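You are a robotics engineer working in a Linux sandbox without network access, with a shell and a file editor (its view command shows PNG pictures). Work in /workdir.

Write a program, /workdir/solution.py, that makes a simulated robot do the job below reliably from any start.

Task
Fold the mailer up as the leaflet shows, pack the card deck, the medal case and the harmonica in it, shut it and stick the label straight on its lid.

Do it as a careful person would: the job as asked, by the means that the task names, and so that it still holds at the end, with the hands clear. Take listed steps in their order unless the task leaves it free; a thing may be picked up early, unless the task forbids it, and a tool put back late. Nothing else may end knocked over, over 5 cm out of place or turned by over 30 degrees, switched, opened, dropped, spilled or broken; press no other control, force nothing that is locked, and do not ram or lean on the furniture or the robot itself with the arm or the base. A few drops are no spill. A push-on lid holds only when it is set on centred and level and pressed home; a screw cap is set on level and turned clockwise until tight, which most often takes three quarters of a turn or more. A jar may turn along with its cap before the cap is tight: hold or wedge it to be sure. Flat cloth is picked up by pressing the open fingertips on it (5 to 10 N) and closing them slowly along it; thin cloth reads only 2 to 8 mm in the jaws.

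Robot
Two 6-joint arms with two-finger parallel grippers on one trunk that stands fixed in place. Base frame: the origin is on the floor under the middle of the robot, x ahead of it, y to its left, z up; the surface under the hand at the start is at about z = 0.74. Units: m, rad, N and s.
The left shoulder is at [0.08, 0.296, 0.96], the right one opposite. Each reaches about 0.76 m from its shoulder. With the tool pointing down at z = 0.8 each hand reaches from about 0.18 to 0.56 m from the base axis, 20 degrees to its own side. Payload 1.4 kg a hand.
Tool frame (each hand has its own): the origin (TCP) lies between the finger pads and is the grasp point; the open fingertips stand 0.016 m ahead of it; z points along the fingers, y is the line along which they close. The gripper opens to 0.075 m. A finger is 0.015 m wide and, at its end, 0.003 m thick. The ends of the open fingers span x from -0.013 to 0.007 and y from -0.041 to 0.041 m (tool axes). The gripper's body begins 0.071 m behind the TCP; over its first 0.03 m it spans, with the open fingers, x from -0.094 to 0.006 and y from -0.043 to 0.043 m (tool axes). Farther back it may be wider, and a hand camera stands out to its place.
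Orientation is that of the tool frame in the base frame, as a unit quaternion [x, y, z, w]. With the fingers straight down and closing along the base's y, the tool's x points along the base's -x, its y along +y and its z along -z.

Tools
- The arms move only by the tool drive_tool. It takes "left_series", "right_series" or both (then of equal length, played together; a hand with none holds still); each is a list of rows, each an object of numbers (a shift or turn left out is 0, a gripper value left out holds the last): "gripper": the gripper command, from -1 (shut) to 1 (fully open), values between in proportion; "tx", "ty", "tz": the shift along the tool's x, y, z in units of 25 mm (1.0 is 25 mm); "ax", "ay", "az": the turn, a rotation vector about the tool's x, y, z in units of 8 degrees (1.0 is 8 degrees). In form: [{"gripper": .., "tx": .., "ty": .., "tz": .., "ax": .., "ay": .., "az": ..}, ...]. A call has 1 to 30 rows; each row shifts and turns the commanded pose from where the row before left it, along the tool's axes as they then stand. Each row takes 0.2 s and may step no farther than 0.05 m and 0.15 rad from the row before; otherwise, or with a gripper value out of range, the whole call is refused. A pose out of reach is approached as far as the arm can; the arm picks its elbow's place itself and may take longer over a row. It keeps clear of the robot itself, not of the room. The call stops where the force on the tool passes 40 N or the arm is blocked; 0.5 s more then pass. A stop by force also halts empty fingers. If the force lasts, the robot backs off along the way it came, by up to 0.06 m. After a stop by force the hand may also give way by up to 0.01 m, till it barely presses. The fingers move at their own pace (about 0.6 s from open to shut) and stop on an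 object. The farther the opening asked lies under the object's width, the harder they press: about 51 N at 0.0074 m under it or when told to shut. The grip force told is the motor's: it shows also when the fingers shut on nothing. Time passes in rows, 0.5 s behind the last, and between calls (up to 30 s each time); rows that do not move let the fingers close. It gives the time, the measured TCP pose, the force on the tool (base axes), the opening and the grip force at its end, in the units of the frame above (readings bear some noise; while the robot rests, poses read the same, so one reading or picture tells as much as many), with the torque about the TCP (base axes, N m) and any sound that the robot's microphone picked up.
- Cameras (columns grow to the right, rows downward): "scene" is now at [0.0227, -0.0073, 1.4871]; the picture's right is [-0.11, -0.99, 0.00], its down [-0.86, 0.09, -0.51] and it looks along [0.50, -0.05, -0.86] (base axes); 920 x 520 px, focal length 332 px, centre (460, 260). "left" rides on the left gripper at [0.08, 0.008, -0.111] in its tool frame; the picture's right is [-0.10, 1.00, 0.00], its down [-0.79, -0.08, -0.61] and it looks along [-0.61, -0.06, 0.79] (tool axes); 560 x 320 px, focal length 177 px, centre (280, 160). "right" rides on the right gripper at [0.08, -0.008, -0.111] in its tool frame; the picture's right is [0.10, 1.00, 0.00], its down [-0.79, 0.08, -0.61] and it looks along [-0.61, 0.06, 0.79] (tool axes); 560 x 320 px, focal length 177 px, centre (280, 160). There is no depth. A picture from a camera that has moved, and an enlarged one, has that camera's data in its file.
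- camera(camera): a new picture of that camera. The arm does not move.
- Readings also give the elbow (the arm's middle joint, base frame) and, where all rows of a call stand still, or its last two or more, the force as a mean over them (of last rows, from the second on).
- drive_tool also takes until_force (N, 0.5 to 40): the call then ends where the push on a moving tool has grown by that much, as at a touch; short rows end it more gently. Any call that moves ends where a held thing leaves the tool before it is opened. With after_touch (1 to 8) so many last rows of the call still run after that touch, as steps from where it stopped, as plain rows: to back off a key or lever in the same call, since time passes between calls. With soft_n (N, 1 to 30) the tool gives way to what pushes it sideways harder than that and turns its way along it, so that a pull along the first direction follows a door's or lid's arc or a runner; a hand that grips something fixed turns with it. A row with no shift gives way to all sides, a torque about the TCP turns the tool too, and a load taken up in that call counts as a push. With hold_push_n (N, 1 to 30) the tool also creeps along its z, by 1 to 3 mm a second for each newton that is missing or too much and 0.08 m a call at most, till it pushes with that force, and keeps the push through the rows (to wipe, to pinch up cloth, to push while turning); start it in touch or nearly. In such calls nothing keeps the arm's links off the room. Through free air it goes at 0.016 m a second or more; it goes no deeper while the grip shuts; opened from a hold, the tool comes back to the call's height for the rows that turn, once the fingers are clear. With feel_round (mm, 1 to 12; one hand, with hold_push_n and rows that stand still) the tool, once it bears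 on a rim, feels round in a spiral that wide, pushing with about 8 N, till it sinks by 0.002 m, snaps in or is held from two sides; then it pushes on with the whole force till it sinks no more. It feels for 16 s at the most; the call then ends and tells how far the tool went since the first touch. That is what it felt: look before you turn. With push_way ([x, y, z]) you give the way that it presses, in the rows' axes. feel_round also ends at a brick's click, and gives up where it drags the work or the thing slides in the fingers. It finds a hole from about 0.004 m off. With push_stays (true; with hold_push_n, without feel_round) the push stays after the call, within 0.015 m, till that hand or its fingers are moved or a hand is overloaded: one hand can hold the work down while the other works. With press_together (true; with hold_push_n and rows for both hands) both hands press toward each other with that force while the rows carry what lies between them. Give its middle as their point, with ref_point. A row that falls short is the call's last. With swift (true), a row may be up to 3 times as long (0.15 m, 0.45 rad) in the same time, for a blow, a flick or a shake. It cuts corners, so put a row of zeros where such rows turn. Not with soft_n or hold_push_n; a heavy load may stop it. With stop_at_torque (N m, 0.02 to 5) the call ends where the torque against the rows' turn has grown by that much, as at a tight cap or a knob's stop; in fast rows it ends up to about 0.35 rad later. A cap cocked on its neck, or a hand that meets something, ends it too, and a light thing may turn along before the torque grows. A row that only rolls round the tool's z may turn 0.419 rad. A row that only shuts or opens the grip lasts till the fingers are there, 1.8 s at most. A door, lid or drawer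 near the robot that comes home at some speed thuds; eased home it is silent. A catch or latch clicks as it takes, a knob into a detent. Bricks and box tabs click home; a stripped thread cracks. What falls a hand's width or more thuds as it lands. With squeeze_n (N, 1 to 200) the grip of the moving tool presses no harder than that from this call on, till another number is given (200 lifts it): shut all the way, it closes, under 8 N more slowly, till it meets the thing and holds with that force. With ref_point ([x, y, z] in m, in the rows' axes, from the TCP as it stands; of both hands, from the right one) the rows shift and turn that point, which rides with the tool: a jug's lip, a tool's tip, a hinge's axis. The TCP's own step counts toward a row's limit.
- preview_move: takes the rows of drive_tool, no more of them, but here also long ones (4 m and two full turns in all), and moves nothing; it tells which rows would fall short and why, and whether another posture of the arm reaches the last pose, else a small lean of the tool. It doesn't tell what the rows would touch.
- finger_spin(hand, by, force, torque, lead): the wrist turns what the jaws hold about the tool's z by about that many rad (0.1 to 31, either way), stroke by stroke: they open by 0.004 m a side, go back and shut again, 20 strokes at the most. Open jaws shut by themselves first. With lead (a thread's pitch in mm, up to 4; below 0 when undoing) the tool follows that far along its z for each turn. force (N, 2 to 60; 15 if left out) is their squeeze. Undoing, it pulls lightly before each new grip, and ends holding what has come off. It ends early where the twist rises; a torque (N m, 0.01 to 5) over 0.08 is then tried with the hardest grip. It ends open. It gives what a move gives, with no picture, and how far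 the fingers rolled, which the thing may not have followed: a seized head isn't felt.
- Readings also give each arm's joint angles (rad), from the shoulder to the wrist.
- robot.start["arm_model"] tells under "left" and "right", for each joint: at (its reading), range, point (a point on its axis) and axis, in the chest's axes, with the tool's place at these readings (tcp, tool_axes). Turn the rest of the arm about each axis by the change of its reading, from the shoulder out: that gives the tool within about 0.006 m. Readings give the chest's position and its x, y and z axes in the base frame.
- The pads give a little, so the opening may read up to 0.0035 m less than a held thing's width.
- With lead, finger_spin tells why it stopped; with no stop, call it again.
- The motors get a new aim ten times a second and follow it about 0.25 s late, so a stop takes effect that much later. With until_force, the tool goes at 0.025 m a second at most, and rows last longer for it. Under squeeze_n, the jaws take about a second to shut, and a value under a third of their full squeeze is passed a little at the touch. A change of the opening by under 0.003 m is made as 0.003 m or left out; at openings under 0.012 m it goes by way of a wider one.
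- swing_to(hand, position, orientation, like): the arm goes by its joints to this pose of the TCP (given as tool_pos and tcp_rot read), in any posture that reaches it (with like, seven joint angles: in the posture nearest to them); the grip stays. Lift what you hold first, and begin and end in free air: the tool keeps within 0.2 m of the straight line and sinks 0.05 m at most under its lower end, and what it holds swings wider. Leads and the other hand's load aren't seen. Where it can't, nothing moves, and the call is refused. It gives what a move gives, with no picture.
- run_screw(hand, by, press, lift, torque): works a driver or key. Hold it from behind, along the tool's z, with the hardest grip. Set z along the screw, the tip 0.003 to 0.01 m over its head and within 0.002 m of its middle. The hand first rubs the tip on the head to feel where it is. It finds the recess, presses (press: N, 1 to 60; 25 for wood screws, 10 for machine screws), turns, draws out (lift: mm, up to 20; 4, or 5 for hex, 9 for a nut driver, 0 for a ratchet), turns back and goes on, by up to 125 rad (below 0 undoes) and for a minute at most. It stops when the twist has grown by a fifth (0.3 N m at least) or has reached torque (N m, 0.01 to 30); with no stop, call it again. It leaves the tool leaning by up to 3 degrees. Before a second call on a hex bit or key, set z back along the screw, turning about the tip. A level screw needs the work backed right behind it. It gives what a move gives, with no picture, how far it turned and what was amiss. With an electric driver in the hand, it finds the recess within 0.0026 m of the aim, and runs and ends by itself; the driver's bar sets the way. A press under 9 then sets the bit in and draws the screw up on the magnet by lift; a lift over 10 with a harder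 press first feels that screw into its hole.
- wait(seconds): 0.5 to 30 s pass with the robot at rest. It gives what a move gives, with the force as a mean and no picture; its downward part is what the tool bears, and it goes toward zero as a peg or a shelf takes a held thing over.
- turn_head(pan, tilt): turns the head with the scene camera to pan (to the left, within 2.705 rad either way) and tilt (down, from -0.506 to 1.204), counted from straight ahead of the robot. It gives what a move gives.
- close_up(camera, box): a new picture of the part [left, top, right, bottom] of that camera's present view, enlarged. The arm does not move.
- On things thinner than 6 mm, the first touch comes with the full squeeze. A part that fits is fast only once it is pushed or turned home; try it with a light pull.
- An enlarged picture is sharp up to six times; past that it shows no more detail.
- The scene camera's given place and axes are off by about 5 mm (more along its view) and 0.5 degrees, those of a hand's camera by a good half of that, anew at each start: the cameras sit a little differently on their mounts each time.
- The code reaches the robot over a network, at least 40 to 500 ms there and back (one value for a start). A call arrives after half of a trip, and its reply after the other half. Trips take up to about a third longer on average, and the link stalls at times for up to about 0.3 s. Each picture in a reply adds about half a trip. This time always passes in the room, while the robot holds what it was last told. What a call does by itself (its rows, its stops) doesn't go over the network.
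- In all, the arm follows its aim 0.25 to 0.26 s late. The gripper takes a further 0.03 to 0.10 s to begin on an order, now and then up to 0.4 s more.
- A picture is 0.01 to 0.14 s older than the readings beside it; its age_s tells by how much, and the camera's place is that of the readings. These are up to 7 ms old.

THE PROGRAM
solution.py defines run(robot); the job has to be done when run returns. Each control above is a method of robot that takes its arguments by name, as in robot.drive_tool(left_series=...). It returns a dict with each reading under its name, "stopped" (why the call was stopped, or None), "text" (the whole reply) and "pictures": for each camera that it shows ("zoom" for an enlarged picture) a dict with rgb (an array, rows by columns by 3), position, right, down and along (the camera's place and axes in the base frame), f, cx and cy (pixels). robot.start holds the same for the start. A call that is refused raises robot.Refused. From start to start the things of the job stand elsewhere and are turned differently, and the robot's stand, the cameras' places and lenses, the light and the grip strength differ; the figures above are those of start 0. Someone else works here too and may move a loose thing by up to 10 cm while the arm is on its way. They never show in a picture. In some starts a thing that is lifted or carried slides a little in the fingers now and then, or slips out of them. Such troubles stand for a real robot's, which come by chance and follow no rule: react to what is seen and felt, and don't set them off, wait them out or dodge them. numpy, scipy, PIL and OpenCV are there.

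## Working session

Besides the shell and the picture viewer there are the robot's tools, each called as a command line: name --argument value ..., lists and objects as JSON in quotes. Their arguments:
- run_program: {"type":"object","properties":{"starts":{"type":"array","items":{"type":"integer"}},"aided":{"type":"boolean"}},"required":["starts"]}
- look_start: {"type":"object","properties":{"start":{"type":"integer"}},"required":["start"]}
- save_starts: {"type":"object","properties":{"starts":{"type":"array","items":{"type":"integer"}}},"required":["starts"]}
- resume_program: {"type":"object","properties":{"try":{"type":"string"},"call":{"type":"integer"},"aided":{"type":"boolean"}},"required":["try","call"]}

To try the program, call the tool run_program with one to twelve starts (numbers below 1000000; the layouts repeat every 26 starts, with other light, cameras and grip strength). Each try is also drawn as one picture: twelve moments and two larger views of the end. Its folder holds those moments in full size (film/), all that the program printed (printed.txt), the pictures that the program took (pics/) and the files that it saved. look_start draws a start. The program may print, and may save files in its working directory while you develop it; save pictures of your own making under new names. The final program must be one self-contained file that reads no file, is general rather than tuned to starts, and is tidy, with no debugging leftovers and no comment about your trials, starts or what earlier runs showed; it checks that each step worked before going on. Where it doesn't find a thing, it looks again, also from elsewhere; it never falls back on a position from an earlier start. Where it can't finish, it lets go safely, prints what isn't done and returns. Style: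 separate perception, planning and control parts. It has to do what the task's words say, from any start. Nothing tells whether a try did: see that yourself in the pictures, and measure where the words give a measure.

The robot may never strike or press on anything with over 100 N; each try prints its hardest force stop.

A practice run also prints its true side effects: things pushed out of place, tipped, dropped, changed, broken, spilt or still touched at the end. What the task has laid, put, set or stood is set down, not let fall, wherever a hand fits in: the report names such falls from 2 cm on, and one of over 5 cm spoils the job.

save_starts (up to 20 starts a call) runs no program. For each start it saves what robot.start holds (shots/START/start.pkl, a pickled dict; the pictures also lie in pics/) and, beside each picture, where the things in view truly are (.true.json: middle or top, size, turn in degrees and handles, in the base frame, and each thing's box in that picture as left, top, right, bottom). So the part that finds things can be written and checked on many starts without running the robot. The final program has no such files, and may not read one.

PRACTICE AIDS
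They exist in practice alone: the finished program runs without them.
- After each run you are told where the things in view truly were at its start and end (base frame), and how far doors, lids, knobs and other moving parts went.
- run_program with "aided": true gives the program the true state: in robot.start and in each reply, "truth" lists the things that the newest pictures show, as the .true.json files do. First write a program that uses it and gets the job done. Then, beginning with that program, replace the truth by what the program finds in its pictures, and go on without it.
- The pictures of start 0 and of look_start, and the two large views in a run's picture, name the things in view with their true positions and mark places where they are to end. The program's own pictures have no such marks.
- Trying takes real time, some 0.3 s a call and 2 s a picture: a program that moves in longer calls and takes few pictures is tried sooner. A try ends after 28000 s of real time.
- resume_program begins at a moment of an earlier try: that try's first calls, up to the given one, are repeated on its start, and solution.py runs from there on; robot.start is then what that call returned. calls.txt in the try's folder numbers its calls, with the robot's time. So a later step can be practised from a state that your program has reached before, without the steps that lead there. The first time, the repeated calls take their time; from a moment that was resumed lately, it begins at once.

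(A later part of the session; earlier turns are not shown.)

```bash
cd /workdir; ls; ls src dev runs
```

```text
dev
pics
runs
shots
solution.py
src
start0
dev:
armm.py
base0.py
cal.pkl
cal0.py
cal1.py
cal12.py
cal12n.py
cal2.py
cal3.py
cal4.py
cal5.py
ctl0.py
ctl1.py
ctl2.py
dry.py
e1.py
e2.py
e3.py
kin.py
lay.py
lib.py
m0.png
m12.png
m18.png
m24.png
m6.png
mk.sh
obs.pkl
p1.py
sheet.py
sph.py
t.png
t.py
t2.png
u.py

runs:
003_start1
004_start1
005_start12
006_start12
007_start12
008_start12
009_start12
010_start12
011_start12
012_start12
013_start12
014_start12
015_start12
016_start12
017_start12
018_start12

src:
a_geo.py
b_arm.py
c_mailer.py
e_plan.py
f_control.py
```

```bash
cd /workdir; cat src/a_geo.py src/b_arm.py
```

```text
import numpy as np
import cv2
from scipy.ndimage import map_coordinates
from scipy.optimize import least_squares
from scipy.spatial.transform import Rotation

# ======================================================================
# Geometry
# ======================================================================

EX, EY, EZ = np.eye(3)
SIDES = ("left", "right")
TABLE_Z = 0.74


def unit(v):
    v = np.asarray(v, float)
    return v / np.maximum(np.linalg.norm(v, axis=-1, keepdims=True), 1e-12)


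def dot(a, b):
    return np.sum(a * b, axis=-1)


def rotation(vector):
    """Rotation matrix of a rotation vector (rad); also for a stack of them."""
    return Rotation.from_rotvec(vector).as_matrix()


def rotation_vector(matrix):
    return Rotation.from_matrix(matrix).as_rotvec()


def turned(axis, degrees):
    """Matrix of a turn about a unit axis."""
    x, y, z = axis
    cross = np.array([[0, -z, y], [z, 0, -x], [-y, x, 0]], float)
    angle = np.radians(degrees)
    return np.eye(3) + np.sin(angle) * cross + (1 - np.cos(angle)) * cross @ cross


def frame(axes=np.eye(3), origin=(0, 0, 0)):
    """Homogeneous transform; axes and origin may be stacks."""
    axes, origin = np.asarray(axes, float), np.asarray(origin, float)
    result = np.zeros(np.broadcast_shapes(axes.shape[:-2], origin.shape[:-1]) + (4, 4))
    result[..., :3, :3] = axes
    result[..., :3, 3] = origin
    result[..., 3, 3] = 1
    return result


def inverse(T):
    axes = np.swapaxes(T[..., :3, :3], -1, -2)
    return frame(axes, -(axes @ T[..., :3, 3:])[..., 0])


def place(T, points):
    """Points given in the frame T, in the frame that T is given in."""
    points = np.asarray(points, float)
    if points.ndim == 1:
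        return T[..., :3, :3] @ points + T[..., :3, 3]
    return points @ np.swapaxes(T[..., :3, :3], -1, -2) + T[..., None, :3, 3]


def wrap(degrees, period=360):
    return (degrees + period / 2) % period - period / 2


# ======================================================================
# Model of an arm
# ======================================================================

UPPER_ARM, FOREARM, FOREARM_OFFSET, WRIST_LINK = 0.264, 0.245, 0.060, 0.074
SHOULDER_OFFSET = 0.020
TCP_FROM_WRIST = np.array([0.044, 0.0, 0.1664])
USED_JOINTS = [0, 1, 3, 4, 5, 6]
LINK_MASSES = (1.47, 0.98, 0.47, 0.40, 0.60)
JOINT_STIFFNESS = np.array([80.0, 80.0, 80.0, 10.0, 10.0, 10.0])
JOINT_LAG = np.array([0.0025, 0.005, 0.003, 0.002, 0.004, 0.0035])
TIP = np.array([0.001, 0.0, 0.016])
WIDE_OPEN = 0.075

# Spread of an arm's errors: joint zeros, tilt and shift of its foot, shift and turn of its camera, sag.
ERROR_SPREAD = np.repeat([0.04, 0.04, 0.012, 0.005, 0.003, 0.005, 0.003, 0.003], 3)


def capsule_spheres(capsules):
    """Rows (link, x, y, z, radius) that fill capsules given as (link, end, end, radius)."""
    rows = []
    for link, a, b, radius in capsules:
        count = int(np.ceil(np.linalg.norm(np.subtract(a, b)) / max(radius, 0.008))) + 1
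        rows += [(link, *centre, radius) for centre in np.linspace(a, b, count)]
    return np.array(rows)


BODY_SPHERES = capsule_spheres(
    [(5, (x, -0.029, -0.086), (x, 0.029, -0.086), 0.018) for x in (-0.078, -0.055, -0.033, -0.010)]
    + [(5, (-0.01, 0, -0.115), (0.07, 0, -0.118), 0.010), (5, (0.087, 0, -0.12), (0.087, 0, -0.12), 0.021),
       (4, (0, 0, 0), (0, 0, 0.06), 0.034), (3, (-0.04, 0, 0.074), (-0.066, 0, 0.074), 0.039),
       (3, (-0.04, 0, 0.03), (-0.05, 0, 0.06), 0.027), (3, (0, -0.02, 0), (0, 0.02, 0), 0.034),
       (2, (-0.055, 0, 0.02), (-0.06, 0, 0.22), 0.037), (2, (0, -0.02, 0), (0, 0.02, 0), 0.042),
       (1, (0, 0, 0.12), (0, 0, 0.24), 0.04)])

# A finger is a wedge: by height z, the far end of its slanted edge and its half thickness.
FINGER_SPHERES = capsule_spheres(
    [(5, (0.006 - r, r, z), (far + r, r, z), r) for z, far, r in (
        (0.0145, -0.005, 0.0015), (0.008, -0.012, 0.0025), (0.0, -0.020, 0.0037), (-0.01, -0.030, 0.0052),
        (-0.021, -0.041, 0.0068), (-0.034, -0.054, 0.0087), (-0.047, -0.073, 0.0105), (-0.06, -0.094, 0.0125))])


class Arm:
    """Kinematics of one arm. Joint angles and poses may be stacks."""

    def __init__(self, start, side):
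        self.side = side
        model = start["arm_model"][side]
        self.limits = np.array(model["range"])[USED_JOINTS]
        points = np.array(model["point"]) + start["chest position"]
        self.base = np.array([points[0][0], points[0][1], points[1][2]])
        self.errors = np.zeros(len(ERROR_SPREAD))

    def links(self, q):
        """Frames of the turret, upper arm, forearm, wrist link, wrist and tool."""
        q = np.asarray(q, float)
        zero = np.zeros_like(q[..., 0])
        out = np.stack([np.cos(q[..., 0]), -np.sin(q[..., 0]), zero], -1)
        across = np.stack([np.sin(q[..., 0]), np.cos(q[..., 0]), zero], -1)

        def pitched(angle):
            c, s = np.cos(angle)[..., None], np.sin(angle)[..., None]
            return out * c - EZ * s, out * s + EZ * c

        def axes(x, y, z):
            return np.stack([x, y, z], -1)

        x2, z2 = pitched(q[..., 1])
        x3, z3 = pitched(q[..., 1] + q[..., 2])
        x4, z4 = pitched(q[..., 1] + q[..., 2] + q[..., 3])
        shoulder = self.base + SHOULDER_OFFSET * out
        elbow = shoulder + UPPER_ARM * z2
        knuckle = elbow + FOREARM * z3 - FOREARM_OFFSET * x3
        wrist = knuckle + WRIST_LINK * z4
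        c5, s5, c6, s6 = (f(q[..., j, None]) for j in (4, 5) for f in (np.cos, np.sin))
        z5, y5 = z4 * s5 - across * c5, across * s5 + z4 * c5
        tool = axes(x4 * c6 - y5 * s6, x4 * s6 + y5 * c6, z5)
        all_axes = [axes(out, across, EZ + 0 * out), axes(x2, across, z2), axes(x3, across, z3),
                    axes(x4, across, z4), axes(x4, y5, z5), tool]
        origins = [self.base + 0 * out, shoulder, elbow, knuckle, wrist, wrist + tool @ TCP_FROM_WRIST]
        return frame(np.stack(all_axes, -3), np.stack(origins, -2))

    def tool(self, q):
        return self.links(q)[..., 5, :, :]

    def solve(self, T):
        """Joint angles for tool poses, and how far inside its limits the arm then is (rad)."""
        x, z = T[..., :3, 0], T[..., :3, 2]
        wrist = T[..., :3, 3] - T[..., :3, :3] @ TCP_FROM_WRIST - self.base
        q1 = -np.arctan2(wrist[..., 1], wrist[..., 0])
        out = np.stack([np.cos(q1), -np.sin(q1), 0 * q1], -1)
        across = np.stack([np.sin(q1), np.cos(q1), 0 * q1], -1)
        pitch = np.arctan2(dot(z, out), z[..., 2]) % (2 * np.pi)
        q5 = np.arccos(np.clip(-dot(z, across), -1, 1))
        x4 = out * np.cos(pitch)[..., None] - EZ * np.sin(pitch)[..., None]
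        q6 = np.arctan2(-dot(x, np.cross(z, x4)), dot(x, x4))
        r = dot(wrist, out) - SHOULDER_OFFSET - WRIST_LINK * np.sin(pitch)
        h = wrist[..., 2] - WRIST_LINK * np.cos(pitch)
        lower = np.hypot(FOREARM, FOREARM_OFFSET)
        cosine = (r * r + h * h - UPPER_ARM ** 2 - lower ** 2) / (2 * UPPER_ARM * lower)
        bend = np.arccos(np.clip(cosine, -1, 1))
        q2 = np.arctan2(r, h) - np.arctan2(lower * np.sin(bend), UPPER_ARM + lower * np.cos(bend))
        q3 = bend + np.arctan2(FOREARM_OFFSET, FOREARM)
        q = np.stack([q1, q2, q3, pitch - q2 - q3, q5, q6], -1)
        slack = np.minimum(q - self.limits[:, 0], self.limits[:, 1] - q).min(-1)
        return q, np.minimum(slack, (0.985 - cosine) * 2)

    def jacobian(self, q, point=(0, 0, 0)):
        """Rates of a tool point's place and of the tool's turn, by joint."""
        L = self.links(q)
        axes = np.stack([-L[..., 0, :3, 2], L[..., 1, :3, 1], L[..., 2, :3, 1], L[..., 3, :3, 1],
                         -L[..., 4, :3, 0], -L[..., 5, :3, 2]], -2)
        arms = place(L[..., 5, :, :], point)[..., None, :] - L[..., [0, 1, 2, 3, 4, 4], :3, 3]
        return np.swapaxes(np.concatenate([np.cross(axes, arms), axes], -1), -1, -2)

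    def weight_torques(self, q):
        """Torque of the arm's own weight on each joint (N m)."""
        L = self.links(q)
        origins = L[..., :3, 3]
        centres = [(origins[..., 1, :] + origins[..., 2, :]) / 2, (origins[..., 2, :] + origins[..., 3, :]) / 2,
                   (origins[..., 3, :] + origins[..., 4, :]) / 2, origins[..., 4, :],
                   place(L[..., 5, :, :], [-0.04, 0, -0.1])]
        axes = [L[..., 1, :3, 1], L[..., 2, :3, 1], L[..., 3, :3, 1], -L[..., 4, :3, 0], -L[..., 5, :3, 2]]
        torques = np.zeros(np.shape(q))
        for j, pivot in enumerate((1, 2, 3, 4, 4)):
            for mass, centre in zip(LINK_MASSES[j:], centres[j:]):
                lever = centre - origins[..., pivot, :]
                torques[..., j + 1] += 9.81 * mass * dot(np.cross(lever, -EZ), axes[j])
        return torques

    def mount(self, errors):
        """How the arm's foot truly stands, against where it is said to stand."""
        tilt = rotation(errors[6:9])
        return frame(tilt, self.base + errors[9:12] - tilt @ self.base)

    def true_links(self, q, errors=None):
        errors = self.errors if errors is None else errors
        bent = q + errors[:6] + errors[18:24] * self.weight_torques(q)
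        return self.mount(errors) @ self.links(bent)

    def true_tool(self, q, errors=None):
        return self.true_links(q, errors)[..., 5, :, :]

    def reach(self, T):
        """Motor angles that truly bring the tool to T, and the slack to the limits."""
        bent, stretch = self.solve(inverse(self.mount(self.errors)) @ T)
        q = bent - self.errors[:6] - self.errors[18:24] * self.weight_torques(bent)
        stretch = np.minimum(stretch, self.solve(self.tool(q))[1])
        return q, stretch

    def spheres(self, q, opening):
        """Centres and radii of spheres that cover the arm; the fingers' come first."""
        fingers = np.concatenate([(FINGER_SPHERES + [0, 0, opening / 2, 0, 0]) * [1, 1, s, 1, 1] for s in (1, -1)])
        table = np.concatenate([fingers, BODY_SPHERES])
        L = self.true_links(q)[..., table[:, 0].astype(int), :, :]
        return (L[..., :3, :3] @ table[:, 1:4, None])[..., 0] + L[..., :3, 3], table[:, 4]
```

```bash
cd /workdir; cat src/c_mailer.py src/e_plan.py src/f_control.py
```

```text
# ======================================================================
# Model of the mailer and of the room
# ======================================================================

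CARD = 0.003
SIGN = {"left": -1, "right": 1}
OTHER = {"left": "right", "right": "left"}


class Panel:
    """A convex piece of the blank, in the flat blank's axes: x right, y toward the lid, z up."""

    def __init__(self, corners, parent=None, hinge=(0, 0), outward=(1, 0)):
        corners = np.array(corners, float)
        if cv2.contourArea(corners.astype(np.float32), oriented=True) < 0:
            corners = corners[::-1]
        self.corners = np.c_[corners, np.zeros(len(corners))]
        self.normals = unit(np.cross(np.roll(self.corners, -1, 0) - self.corners, EZ))
        self.parent = parent
        self.hinge = np.array([*hinge, 0.0])
        self.outward = np.array([*outward, 0.0])
        self.axis = np.cross(self.outward, EZ)

    def outside(self, points):
        """How far points lie outside the outline, seen along the panel's normal."""
        return (points @ self.normals.T - dot(self.corners, self.normals)).max(-1)


def blank_panels():
    def both_ways(half):
        return half + [(-x, y) for x, y in half[::-1]]

    panels = {
        "base": Panel(both_ways([(0.0983, -0.059), (0.0983, 0.059)])),
        "front wall": Panel(both_ways([(0.095, -0.1315), (0.095, -0.059)]), "base", (0, -0.059), (0, -1)),
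        "back wall": Panel(both_ways([(0.095, 0.059), (0.095, 0.132)]), "base", (0, 0.059), (0, 1)),
        "lid": Panel(both_ways([(0.0868, 0.132), (0.0868, 0.2469)]), "back wall", (0, 0.132), (0, 1)),
        "tuck flap": Panel(both_ways([(0.0822, 0.2469), (0.0822, 0.2935), (0.0763, 0.3076), (0.0622, 0.3135)]),
                           "lid", (0, 0.2469), (0, 1))}
    ear = [(0.095, 0.0625), (0.146, 0.0625), (0.149, 0.0655), (0.149, 0.115), (0.123, 0.128), (0.095, 0.130)]
    wing = [(0.0868, 0.1335), (0.105, 0.137), (0.120, 0.146), (0.136, 0.163), (0.150, 0.183), (0.150, 0.2175),
            (0.0868, 0.240)]

    def strip(near, far, near_half, far_half):
        return [(near, -near_half), (far, -far_half), (far, far_half), (near, near_half)]

    for side, s in SIGN.items():
        for name, corners, parent, hinge in (
                ("front ear", [(x, -y) for x, y in ear], "front wall", 0.095),
                ("back ear", ear, "back wall", 0.095),
                ("lid wing", wing, "lid", 0.0868),
                ("outer wall", strip(0.0983, 0.1713, 0.0605, 0.0605), "base", 0.0983),
                ("wall top", strip(0.1713, 0.1782, 0.0565, 0.0565), side + " outer wall", 0.1713),
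                ("inner wall", strip(0.1782, 0.2487, 0.0565, 0.054), side + " wall top", 0.1782)):
            panels[f"{side} {name}"] = Panel([(s * x, y) for x, y in corners], parent, (s * hinge, 0), (s, 0))
    return panels


PANELS = blank_panels()
CREASES = [name for name in PANELS if name != "base"]


class Mailer:
    """Where the mailer lies and how far each crease is folded (degrees)."""

    def __init__(self, x, y, yaw, angles=None):
        self.x, self.y, self.yaw = x, y, yaw
        self.angles = dict(angles or dict.fromkeys(CREASES, 0.0))
        self.pose = frame(turned(EZ, yaw), (x, y, TABLE_Z + CARD / 2))

    def folded(self, angles):
        return Mailer(self.x, self.y, self.yaw, {**self.angles, **angles})

    def moved(self, x, y, yaw):
        return Mailer(x, y, yaw, self.angles)

    def frames(self):
        """For each panel, the transform from the flat blank's axes to the room."""
        frames = {"base": self.pose}
        for name in CREASES:
            panel = PANELS[name]
            fold = turned(panel.axis, self.angles[name])
            frames[name] = frames[panel.parent] @ frame(fold, panel.hinge - fold @ panel.hinge)
        return frames

    def point(self, x, y, z):
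        return place(self.pose, [x, y, z])

    def way(self, x, y, z):
        return self.pose[:3, :3] @ unit([x, y, z])

    def distance(self, points, skip=()):
        """Distance of points from the card."""
        nearest = np.full(points.shape[:-1], np.inf)
        for name, T in self.frames().items():
            if name not in skip:
                local = (points - T[:3, 3]) @ T[:3, :3]
                across = np.abs(local[..., 2]) - CARD / 2
                along = PANELS[name].outside(local)
                gap = np.hypot(np.maximum(across, 0), np.maximum(along, 0)) + np.minimum(np.maximum(across, along), 0)
                nearest = np.minimum(nearest, gap)
        return nearest


class Block:
    """An upright box: an item, the feeder, the leaflet's stand, the robot's platform."""

    def __init__(self, centre, yaw, size):
        self.centre, self.yaw, self.size = np.array(centre, float), yaw, np.array(size, float)
        self.pose = frame(turned(EZ, yaw), self.centre)

    def distance(self, points):
        beyond = np.abs((points - self.centre) @ self.pose[:3, :3]) - self.size / 2
        return np.linalg.norm(np.maximum(beyond, 0), axis=-1) + np.minimum(beyond.max(-1), 0)


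PLATFORM = Block((-0.05, 0, 0.885), 0, (0.41, 0.84, 0.045))
TRUNK = Block((-0.03, 0, 1.1), 0, (0.18, 0.14, 0.9))


# ======================================================================
# Planning
# ======================================================================

ARM_GAP = 0.02
FINGER_COUNT = 2 * len(FINGER_SPHERES)


class Room:
    """What the arms have to keep clear of."""

    def __init__(self, hands):
        self.hands = hands
        self.mailer = None
        self.blocks = {}

    def gaps(self, side, q, opening, mailer=None, skip=(), other=None):
        """Clearances of the fingers and of the rest of the arm, by obstacle, for stacks of joint angles."""
        centres, radii = self.hands[side].arm.spheres(q, opening)
        distances = {"table": centres[..., 2] - TABLE_Z}
        for name, block in {**self.blocks, "platform": PLATFORM, "trunk": TRUNK}.items():
            if name not in skip:
                distances[name] = block.distance(centres) - (ARM_GAP if block in (PLATFORM, TRUNK) else 0)
        mailer = mailer or self.mailer
        if mailer and "mailer" not in skip:
            distances["mailer"] = mailer.distance(centres, skip)
        if "arm" not in skip:
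            partner = self.hands[OTHER[side]]
            theirs, their_radii = partner.arm.spheres(*(other or (partner.q, partner.opening)))
            squares = dot(centres, centres)[..., None] + dot(theirs, theirs) - 2 * centres @ theirs.T
            distances["arm"] = (np.sqrt(np.maximum(squares, 0)) - their_radii).min(-1) - ARM_GAP
        return {name: ((d - radii)[..., :FINGER_COUNT].min(-1), (d - radii)[..., FINGER_COUNT:].min(-1))
                for name, d in distances.items()}

    def clearance(self, side, q, opening, **options):
        return np.min([np.minimum(*pair) for pair in self.gaps(side, q, opening, **options).values()], axis=0)

    def route(self, side, begin, end, opening, margin=0.02, skip=()):
        """Joint angles from begin to end between which straight lines keep clear, or None."""
        arm = self.hands[side].arm
        at_ends = self.clearance(side, np.array([begin, end]), opening, skip=skip)
        tips = place(arm.tool(np.array([begin, end])), TIP)

        def is_free(a, b):
            q = np.linspace(a, b, int(np.abs(b - a).max() / 0.04) + 2)
            away = np.linalg.norm(place(arm.tool(q), TIP)[:, None] - tips, axis=-1)
            needed = np.minimum(margin, (at_ends - 0.002 + 0.2 * away).min(-1))
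            return bool(np.all(self.clearance(side, q, opening, skip=skip) >= needed))

        def escapes(q):
            T = arm.tool(q)
            for shift in (0.06 * EZ, -0.06 * T[:3, 2], 0.12 * EZ, -0.12 * T[:3, 2], 0.06 * EZ - 0.06 * T[:3, 2]):
                angles, slack = arm.solve(frame(T[:3, :3], T[:3, 3] + shift))
                if slack > 0:
                    yield angles

        if is_free(begin, end):
            return [begin, end]
        trees = [[[q]] + [[q, via] for via in escapes(q) if is_free(q, via)] for q in (begin, end)]
        for first in trees[0]:
            for last in trees[1]:
                if is_free(first[-1], last[-1]):
                    return first + last[::-1]
        random = np.random.default_rng(0)
        for attempt in range(300):
            grown, facing = trees[attempt % 2], trees[1 - attempt % 2]
            via = grown[random.integers(len(grown))][-1] if attempt % 3 else (begin + end) / 2
            via = via + random.normal(0, 0.25, 6) * [1, 1, 1, 1, 1, 2] + [0, -0.1, 0, 0, 0, 0]
            if arm.solve(arm.tool(via))[1] < 0.05 or np.any(via < arm.limits[:, 0]) or np.any(via > arm.limits[:, 1]):
                continue
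            branch, partner = (min(tree, key=lambda b: np.abs(b[-1] - via).sum()) for tree in (grown, facing))
            if is_free(branch[-1], via):
                grown.append(branch + [via])
                if is_free(via, partner[-1]):
                    joined = grown[-1] + partner[::-1]
                    return joined[::-1] if attempt % 2 else joined
        return None


# ======================================================================
# Control
# ======================================================================

class Setback(Exception):
    """A step did not go as planned."""


def aimed(along, edge):
    """Tool axes: the fingers point along `along`, their straight edge (and the camera) faces `edge`."""
    z = unit(along)
    x = unit(edge - dot(edge, z)[..., None] * z)
    return np.stack([x, np.cross(z, x), z], -1)


def fingertip(axes, toward, opening):
    """The tool point at the end of the inner face of the finger that lies toward `toward`."""
    return TIP + EY * np.sign(axes[:, 1] @ toward) * opening / 2


class Waypoint:
    """A tool point brought to a place, with a jaw opening and a force that the tool is to exert there."""

    def __init__(self, axes, target, point=TIP, opening=None, force=(0, 0, 0)):
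        self.axes, self.target, self.point = axes, np.array(target, float), np.array(point, float)
        self.opening, self.force = opening, np.array(force, float)

    @property
    def pose(self):
        return frame(self.axes, self.target - self.axes @ self.point)

    def but(self, shift=(0, 0, 0), **changes):
        values = {**vars(self), **changes}
        values["target"] = values["target"] + np.asarray(shift, float)
        return Waypoint(**values)

    def toward(self, other, share):
        turn = rotation_vector(self.axes.T @ other.axes)
        begin = place(self.pose, other.point)
        opening = other.opening
        if opening is not None and self.opening is not None and self.opening > 0:
            opening = self.opening + (opening - self.opening) * share
        return Waypoint(self.axes @ rotation(turn * share), begin + (other.target - begin) * share, other.point,
                        opening, self.force + (other.force - self.force) * share)


class Hand:
    """One arm's model, what it was last told and what it last read."""

    def __init__(self, start, side):
        self.side = side
        self.arm = Arm(start, side)
        self.read(start)
        self.adopt_reading()

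    def read(self, reply):
        axes = Rotation.from_quat(reply[self.side + "_tcp_rot"]).as_matrix()
        self.read_pose = frame(axes, reply[self.side + "_tool_pos"])
        self.q = self.arm.solve(self.read_pose)[0]
        self.opening = reply[self.side + "_width"]

    def adopt_reading(self):
        self.command = self.read_pose
        self.aim = self.q
        self.lead = np.zeros(6)
        self.goal = Waypoint(self.pose[:3, :3], place(self.pose, TIP), opening=self.opening)

    @property
    def pose(self):
        return self.arm.true_tool(self.q)

    def miss(self):
        """From where the goal's tool point is to where it should be."""
        return self.goal.target - place(self.pose, self.goal.point)

    def force(self):
        """The force that the tool exerts, from how far the soft joints trail their command."""
        torques = JOINT_STIFFNESS * (self.arm.solve(self.command)[0] - self.q)
        J = self.arm.jacobian(self.q, self.goal.point)[:3]
        weights = 1 / (JOINT_STIFFNESS * JOINT_LAG)
        return np.linalg.lstsq(J.T * weights[:, None], torques * weights, rcond=None)[0]

    def motor_aims(self, waypoints):
        """Joint angles at the waypoints, and what is added to them to exert the waypoints' forces."""
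        q, _ = self.arm.reach(np.array([w.pose for w in waypoints]))
        J = [self.arm.jacobian(angles, w.point)[:3] for angles, w in zip(q, waypoints)]
        return q, np.array([j.T @ w.force for j, w in zip(J, waypoints)]) / JOINT_STIFFNESS


class Controller:
    """Turns waypoints into rows for the robot."""

    def __init__(self, robot):
        self.robot = robot
        self.hands = {side: Hand(robot.start, side) for side in SIDES}

    def take(self, reply):
        for hand in self.hands.values():
            hand.read(reply)
        return reply

    def wait(self, seconds):
        self.take(self.robot.wait(seconds=seconds))

    def follow(self, pace=0.008, **paths):
        """Lead each named hand through its waypoints; `pace` is the longest step (m) in 0.2 s."""
        count = max(len(path) for path in paths.values())
        fine = {side: [] for side in paths}
        for i in range(count):
            legs = {}
            for side, path in paths.items():
                begin = fine[side][-1] if fine[side] else self.hands[side].goal
                legs[side] = (begin, path[min(i, len(path) - 1)])
            steps = max(self.steps_for(side, *leg, pace) for side, leg in legs.items())
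            for side, (begin, end) in legs.items():
                fine[side] += [begin.toward(end, (k + 1) / steps) for k in range(steps)]
        self.play({side: (*self.hands[side].motor_aims(path), path) for side, path in fine.items()})

    def steps_for(self, side, begin, end, pace):
        hand = self.hands[side]
        q, push = hand.motor_aims([begin, end])
        first, last = hand.arm.tool(q + push)
        length = np.linalg.norm(last[:3, 3] - first[:3, 3])
        turn = np.linalg.norm(rotation_vector(first[:3, :3].T @ last[:3, :3]))
        return max(1, int(np.ceil(max(length / pace, turn / min(0.12, 10 * pace)))))

    def play(self, plans):
        """Send joint aims (angles, additions for force, waypoints) to the robot, ahead by the joints' friction."""
        commands = {}
        for side, (q, push, path) in plans.items():
            hand = self.hands[side]
            commands[side] = []
            for angles, extra in zip(q, push):
                hand.lead = np.clip(hand.lead + 2 * (angles - hand.aim), -JOINT_LAG, JOINT_LAG)
                hand.aim = angles
                commands[side].append(hand.arm.tool(angles + extra + hand.lead))
        rows = {side: [] for side in plans}
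        for i in range(len(next(iter(commands.values())))):
            steps = {side: inverse(self.hands[side].command) @ poses[i] for side, poses in commands.items()}
            parts = 1 + int(max(max(np.linalg.norm(d[:3, 3]) / 0.048, np.linalg.norm(rotation_vector(d[:3, :3])) / 0.145)
                                for d in steps.values()))
            for side, step in steps.items():
                rows[side] += self.rows_for(step, parts, plans[side][2][i].opening)
                self.hands[side].command = commands[side][i]
        for side, (_, _, path) in plans.items():
            hand = self.hands[side]
            hand.goal = path[-1].but(opening=hand.goal.opening if path[-1].opening is None else path[-1].opening)
        for i in range(0, len(next(iter(rows.values()))), 30):
            reply = self.take(self.robot.drive_tool(**{side + "_series": rows[side][i:i + 30] for side in rows}))
            if reply["stopped"]:
                for side in rows:
                    self.hands[side].adopt_reading()
                raise Setback("a move was stopped: " + reply["stopped"])

    @staticmethod
    def rows_for(step, parts, opening):
        turn = rotation_vector(step[:3, :3]) / parts
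        rows = []
        for k in range(parts):
            shift = rotation(-k * turn) @ step[:3, 3] / parts
            values = np.r_[shift / 0.025, np.degrees(turn) / 8]
            rows.append(dict(zip(("tx", "ty", "tz", "ax", "ay", "az"), map(float, values))))
            if opening is not None:
                rows[-1]["gripper"] = float(np.clip(2 * opening / WIDE_OPEN - 1, -1, 1))
        return rows

    def move(self, side, *path, pace=0.008):
        self.follow(pace, **{side: list(path)})

    def glide(self, side, joints, end):
        """Go through free air along straight lines between joint angles, ending at the waypoint `end`."""
        q = [joints[0]]
        for a, b in zip(joints[:-1], joints[1:]):
            steps = int(np.ceil(np.abs((b - a) / [0.08, 0.08, 0.1, 0.14, 0.14, 0.14]).max() + 1e-9))
            q += list(np.linspace(a, b, steps + 1)[1:])
        q = np.array(q[1:])
        self.play({side: (q, 0 * q, [end] * len(q))})
```

```bash
cd /workdir; cat dev/lib.py dev/u.py dev/sheet.py dev/cal12n.py; cat dev/cal0.py; ls pics | head; ls runs/017_start12 runs/017_start12/pics | head -40
```

```text
import glob,pickle,sys
sys.path.insert(0,'/workdir/dev')
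import u
def load(*names):
    g={}
    exec(''.join(open(f).read() for f in sorted(glob.glob('/workdir/src/*.py')) if not names or f.split('/')[-1][0] in names),g)
    return g
import json,pickle,numpy as np,cv2
def loadpic(path):
    path=path.rsplit('.',1)[0] if path.endswith(('.png','.json')) else path
    d=json.load(open(path+'.json'))
    d={k:(np.array(v,float) if isinstance(v,list) else v) for k,v in d.items()}
    d['rgb']=cv2.imread(path+'.png')[:,:,::-1].copy()
    return d
def proj(p,P):
    P=np.asarray(P,float)-p['position']
    z=P@p['along']
    return np.stack([p['cx']+p['f']*(P@p['right'])/z,p['cy']+p['f']*(P@p['down'])/z],-1)
def back(p,uv,z):
    uv=np.asarray(uv,float)
    d=p['along']+((uv[...,0]-p['cx'])/p['f'])[...,None]*p['right']+((uv[...,1]-p['cy'])/p['f'])[...,None]*p['down']
    t=(z-p['position'][2])/d[...,2]
    return p['position']+t[...,None]*d
def rectify(p,c,yaw,xr,yr,res,z):
    xs=np.arange(xr[0],xr[1],res);ys=np.arange(yr[1],yr[0],-res)
    X,Y=np.meshgrid(xs,ys);a=np.radians(yaw)
    P=np.stack([c[0]+X*np.cos(a)-Y*np.sin(a),c[1]+X*np.sin(a)+Y*np.cos(a),np.full_like(X,z)],-1)
    uv=proj(p,P).astype(np.float32)-0.5
    return cv2.remap(p['rgb'],uv[...,0],uv[...,1],cv2.INTER_CUBIC)
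def truth(s):
    T={}
    for c in ['scene','left','right']:
        for t in json.load(open(f'/workdir/shots/{s}/pics/000_{c}.true.json'))['things']: T.setdefault(t['name'],t)
    return T
def start(s): return pickle.load(open(f'/workdir/shots/{s}/start.pkl','rb'))
def save(n,im): cv2.imwrite(n,im[:,:,::-1])
import sys,glob,cv2,numpy as np,os
def last(): return sorted(glob.glob('/workdir/runs/*'))[-1]
if __name__=='__main__':
    a=sys.argv[1:];run=last() if a[0]=='-' else glob.glob('/workdir/runs/%03d_*'%int(a[0]))[0]
    pat=a[1];cols=int(a[2]) if len(a)>2 else 3
    f=sorted(sum([glob.glob(f'{run}/pics/*{p}*.png') for p in pat.split(',')],[]));f=[x for x in f if not os.path.basename(x).startswith('000')] or f
    if len(a)>3: f=eval('f['+a[3]+']') if ':' in a[3] else [f[int(i)] for i in a[3].split(',')]
    w=(int(a[4]) if len(a)>4 else 1680)//cols;h=int(w*.568);ims=[]
    for x in f:
        im=cv2.resize(cv2.imread(x),(w,h),interpolation=cv2.INTER_AREA);im=(255*(im/255.)**.8).astype(np.uint8);cv2.putText(im,os.path.basename(x)[:-4],(4,16),0,.5,(0,255,255),1);ims.append(im)
    while len(ims)%cols: ims.append(ims[0]*0)
    cv2.imwrite('/workdir/dev/t.png',np.vstack([np.hstack(ims[i:i+cols]) for i in range(0,len(ims),cols)]));print(run,len(f))
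CAL12={'left': [-0.00502, -0.0004, 0.00063, -0.01226, -0.02272, 0.0643, 0.01258, -0.01458, 0.00045, -0.00223, 0.00259, -0.00201, -0.00571, 0.00225, 0.00225, 0.00366, -0.00453, -0.0018, 0.0, 0.00067, 0.00103, 0.00698, 0.00292, 1e-05], 'right': [-0.01413, 0.02237, -0.02175, -0.0573, -0.03018, -0.0041, -0.00303, -0.01863, 0.00125, -0.01281, -0.0009, 0.0002, -0.00416, -0.00158, 0.00254, -0.00032, 0.00088, 0.0005, 0.0, -0.00024, 0.00333, 0.0051, 0.00095, -6e-05]}
from u import *
from kin import *
from scipy.optimize import least_squares
from scipy.ndimage import map_coordinates
half=[(0,-.1205),(.0078,-.1237),(.011,-.1315),(.095,-.1315),(.095,-.130),(.123,-.128),(.149,-.115),(.149,-.0655),(.146,-.0625),(.0983,-.0615),(.0983,-.0605),(.1713,-.0605),(.1713,-.0565),(.2487,-.054),
(.2487,.054),(.1713,.0565),(.1713,.0605),(.0983,.0605),(.0983,.0615),(.146,.0625),(.149,.0655),(.149,.115),(.123,.128),(.095,.130),(.0873,.1335),(.105,.137),(.120,.146),(.136,.163),(.150,.183),(.150,.2175),(.0873,.240),(.0873,.2469),(.0822,.2469),(.0822,.2935),(.0763,.3076),(.0622,.3135),(0,.3135)]
OUT=np.array(half+[(-x,y) for x,y in half[::-1]])
def samples(step=0.004):
    P=[];N=[];I=[]
    for i,(a,b) in enumerate(zip(OUT[:-1],OUT[1:])):
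        L=np.linalg.norm(b-a)
        if L<0.014: continue
        d=(b-a)/L
        for t in np.arange(0.003,L-0.002,step):
            p=a+t*d
            if .058<abs(p[1])<.064 and abs(p[0])<.153: continue
            if .125<p[1]<.14 and abs(p[0])<.11: continue
            if abs(p[0])>.248 and .018<abs(p[1])<.045: continue
            P.append(p);N.append([d[1],-d[0]]);I.append(i)
    return np.array(P),np.array(N),np.array(I)
def moved(p,x):
    R=rmat(x[3:6]);q=dict(p);q['position']=p['position']+x[:3]
    for k in('right','down','along'): q[k]=R@p[k]
    return q
def fitcam(p,c,yaw,x=None):
    im=p['rgb'].astype(float)+4;s=im.sum(2)
    card=((im[...,0]-im[...,1])/s)
    lo,hi=np.percentile(card[s>150],[10,90]);th=(lo+hi)/2
    ch=np.clip((card-th)/(hi-lo)*2,-1,1)
    ok=cv2.erode((s>0.45*np.percentile(s,70)).astype(np.uint8),np.ones((1,1)))
    ok=cv2.morphologyEx(ok,cv2.MORPH_CLOSE,np.ones((7,7)));ok=cv2.erode(ok,np.ones((5,5))).astype(float)
    P,N,I=samples();Rm=rot([0,0,1],np.radians(yaw))
    W=np.c_[P,np.zeros(len(P))]@Rm.T+[c[0],c[1],0.7415];WN=np.c_[N,np.zeros(len(P))]@Rm.T
    x=np.zeros(6) if x is None else x
    H,Wd=s.shape
    for rad in (22,22,16,12,8,6,4,3,3):
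        q=moved(p,x);uv=proj(q,W);T=np.cross(WN,[0,0,1]);t=proj(q,W+T*1e-3)-uv;n=np.c_[-t[:,1],t[:,0]];n/=np.linalg.norm(n,axis=1)[:,None]
        n*=np.sign(np.sum(n*(proj(q,W+WN*1e-3)-uv),1))[:,None]
        ts=np.arange(-rad-3,rad+3.1,.5);S=uv[:,None]+ts[None,:,None]*n[:,None]-.5
        pr=map_coordinates(ch,[S[...,1],S[...,0]],order=1);v=map_coordinates(ok,[S[...,1],S[...,0]],order=1)
        g=(pr[:,:-4]-pr[:,4:])*np.minimum(v[:,:-4],v[:,4:]);g=cv2.GaussianBlur(g,(5,1),1);tt=ts[2:-2]
        k=np.clip(np.argmax(g*(1-.3*(tt/(rad+3))**2),1),1,len(tt)-2);ii=np.arange(len(k))
        a,b_,c_=g[ii,k-1],g[ii,k],g[ii,k+1];off=tt[k]+.5*np.clip((a-c_)/(2*(a-2*b_+c_)-1e-9),-1,1)
        good=(b_>.5)&((W-q['position'])@q['along']>.03)
        tgt=uv+off[:,None]*n
        f=lambda x:np.r_[np.sum((proj(moved(p,x),W[good])-tgt[good])*n[good],1),x[:3]/.02,x[3:]/.1]
        r=least_squares(f,x,loss='cauchy',f_scale=max(.5,rad/4),x_scale=.01);x=r.x
    return x,np.median(np.abs(r.fun[:-6])),good.sum(),(P,N,I,good,off)
if __name__=='__main__':
    import sys
    data,m,st=pickle.load(open(sys.argv[1]+'/data.pkl','rb'))
    out=[];ims=[]
    for h,p,r in data:
        x,res,n,_=fitcam(p,m['centre'],m['yaw'])
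        if r:
            tp,tR=pose(r,h);R=rmat(x[3:]);tip=p['position']+x[:3]+R@(tp-p['position'])
            print(h[0],f'{res:.2f} {n:3d}','dTCP',np.round((tip-tp)*1e3,1),'rot(tool)',np.round(np.degrees(tR.T@x[3:]),1),'q',np.round(joints(r,h),2))
            out.append((h,joints(r,h),tp,tR,tip,R@tR,res,n))
            im=p['rgb'].copy()
            Rm=rot([0,0,1],np.radians(m['yaw']));W=np.c_[OUT,np.zeros(len(OUT))]@Rm.T+[*m['centre'][:2],.743]
            cv2.polylines(im,[(proj(moved(p,x),W)*16-8).astype(np.int32)],True,(0,255,255),1,cv2.LINE_AA,4);ims.append(im)
        else: print(h,f'{res:.2f} {n:3d}',np.round(x[:3]*1e3,1),np.round(np.degrees(x[3:]),2))
    pickle.dump((out,st),open('cal.pkl','wb'))
    save('t.png',np.vstack([np.hstack(ims[i:i+3]) for i in (0,3,12)]))
runs/017_start12:
calls.txt
film
film.png
log.txt
pics
printed.txt
solution.py

runs/017_start12/pics:
000_left.json
000_left.png
000_right.json
000_right.png
000_scene.json
000_scene.png
013_zoom.json
013_zoom.png
014_left.json
014_left.png
017_zoom.json
017_zoom.png
018_left.json
018_left.png
020_zoom.json
020_zoom.png
026_zoom.json
026_zoom.png
028_zoom.json
028_zoom.png
031_zoom.json
031_zoom.png
034_zoom.json
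034_zoom.png
036_zoom.json
036_zoom.png
039_zoom.json
039_zoom.png
041_zoom.json
041_zoom.png
```

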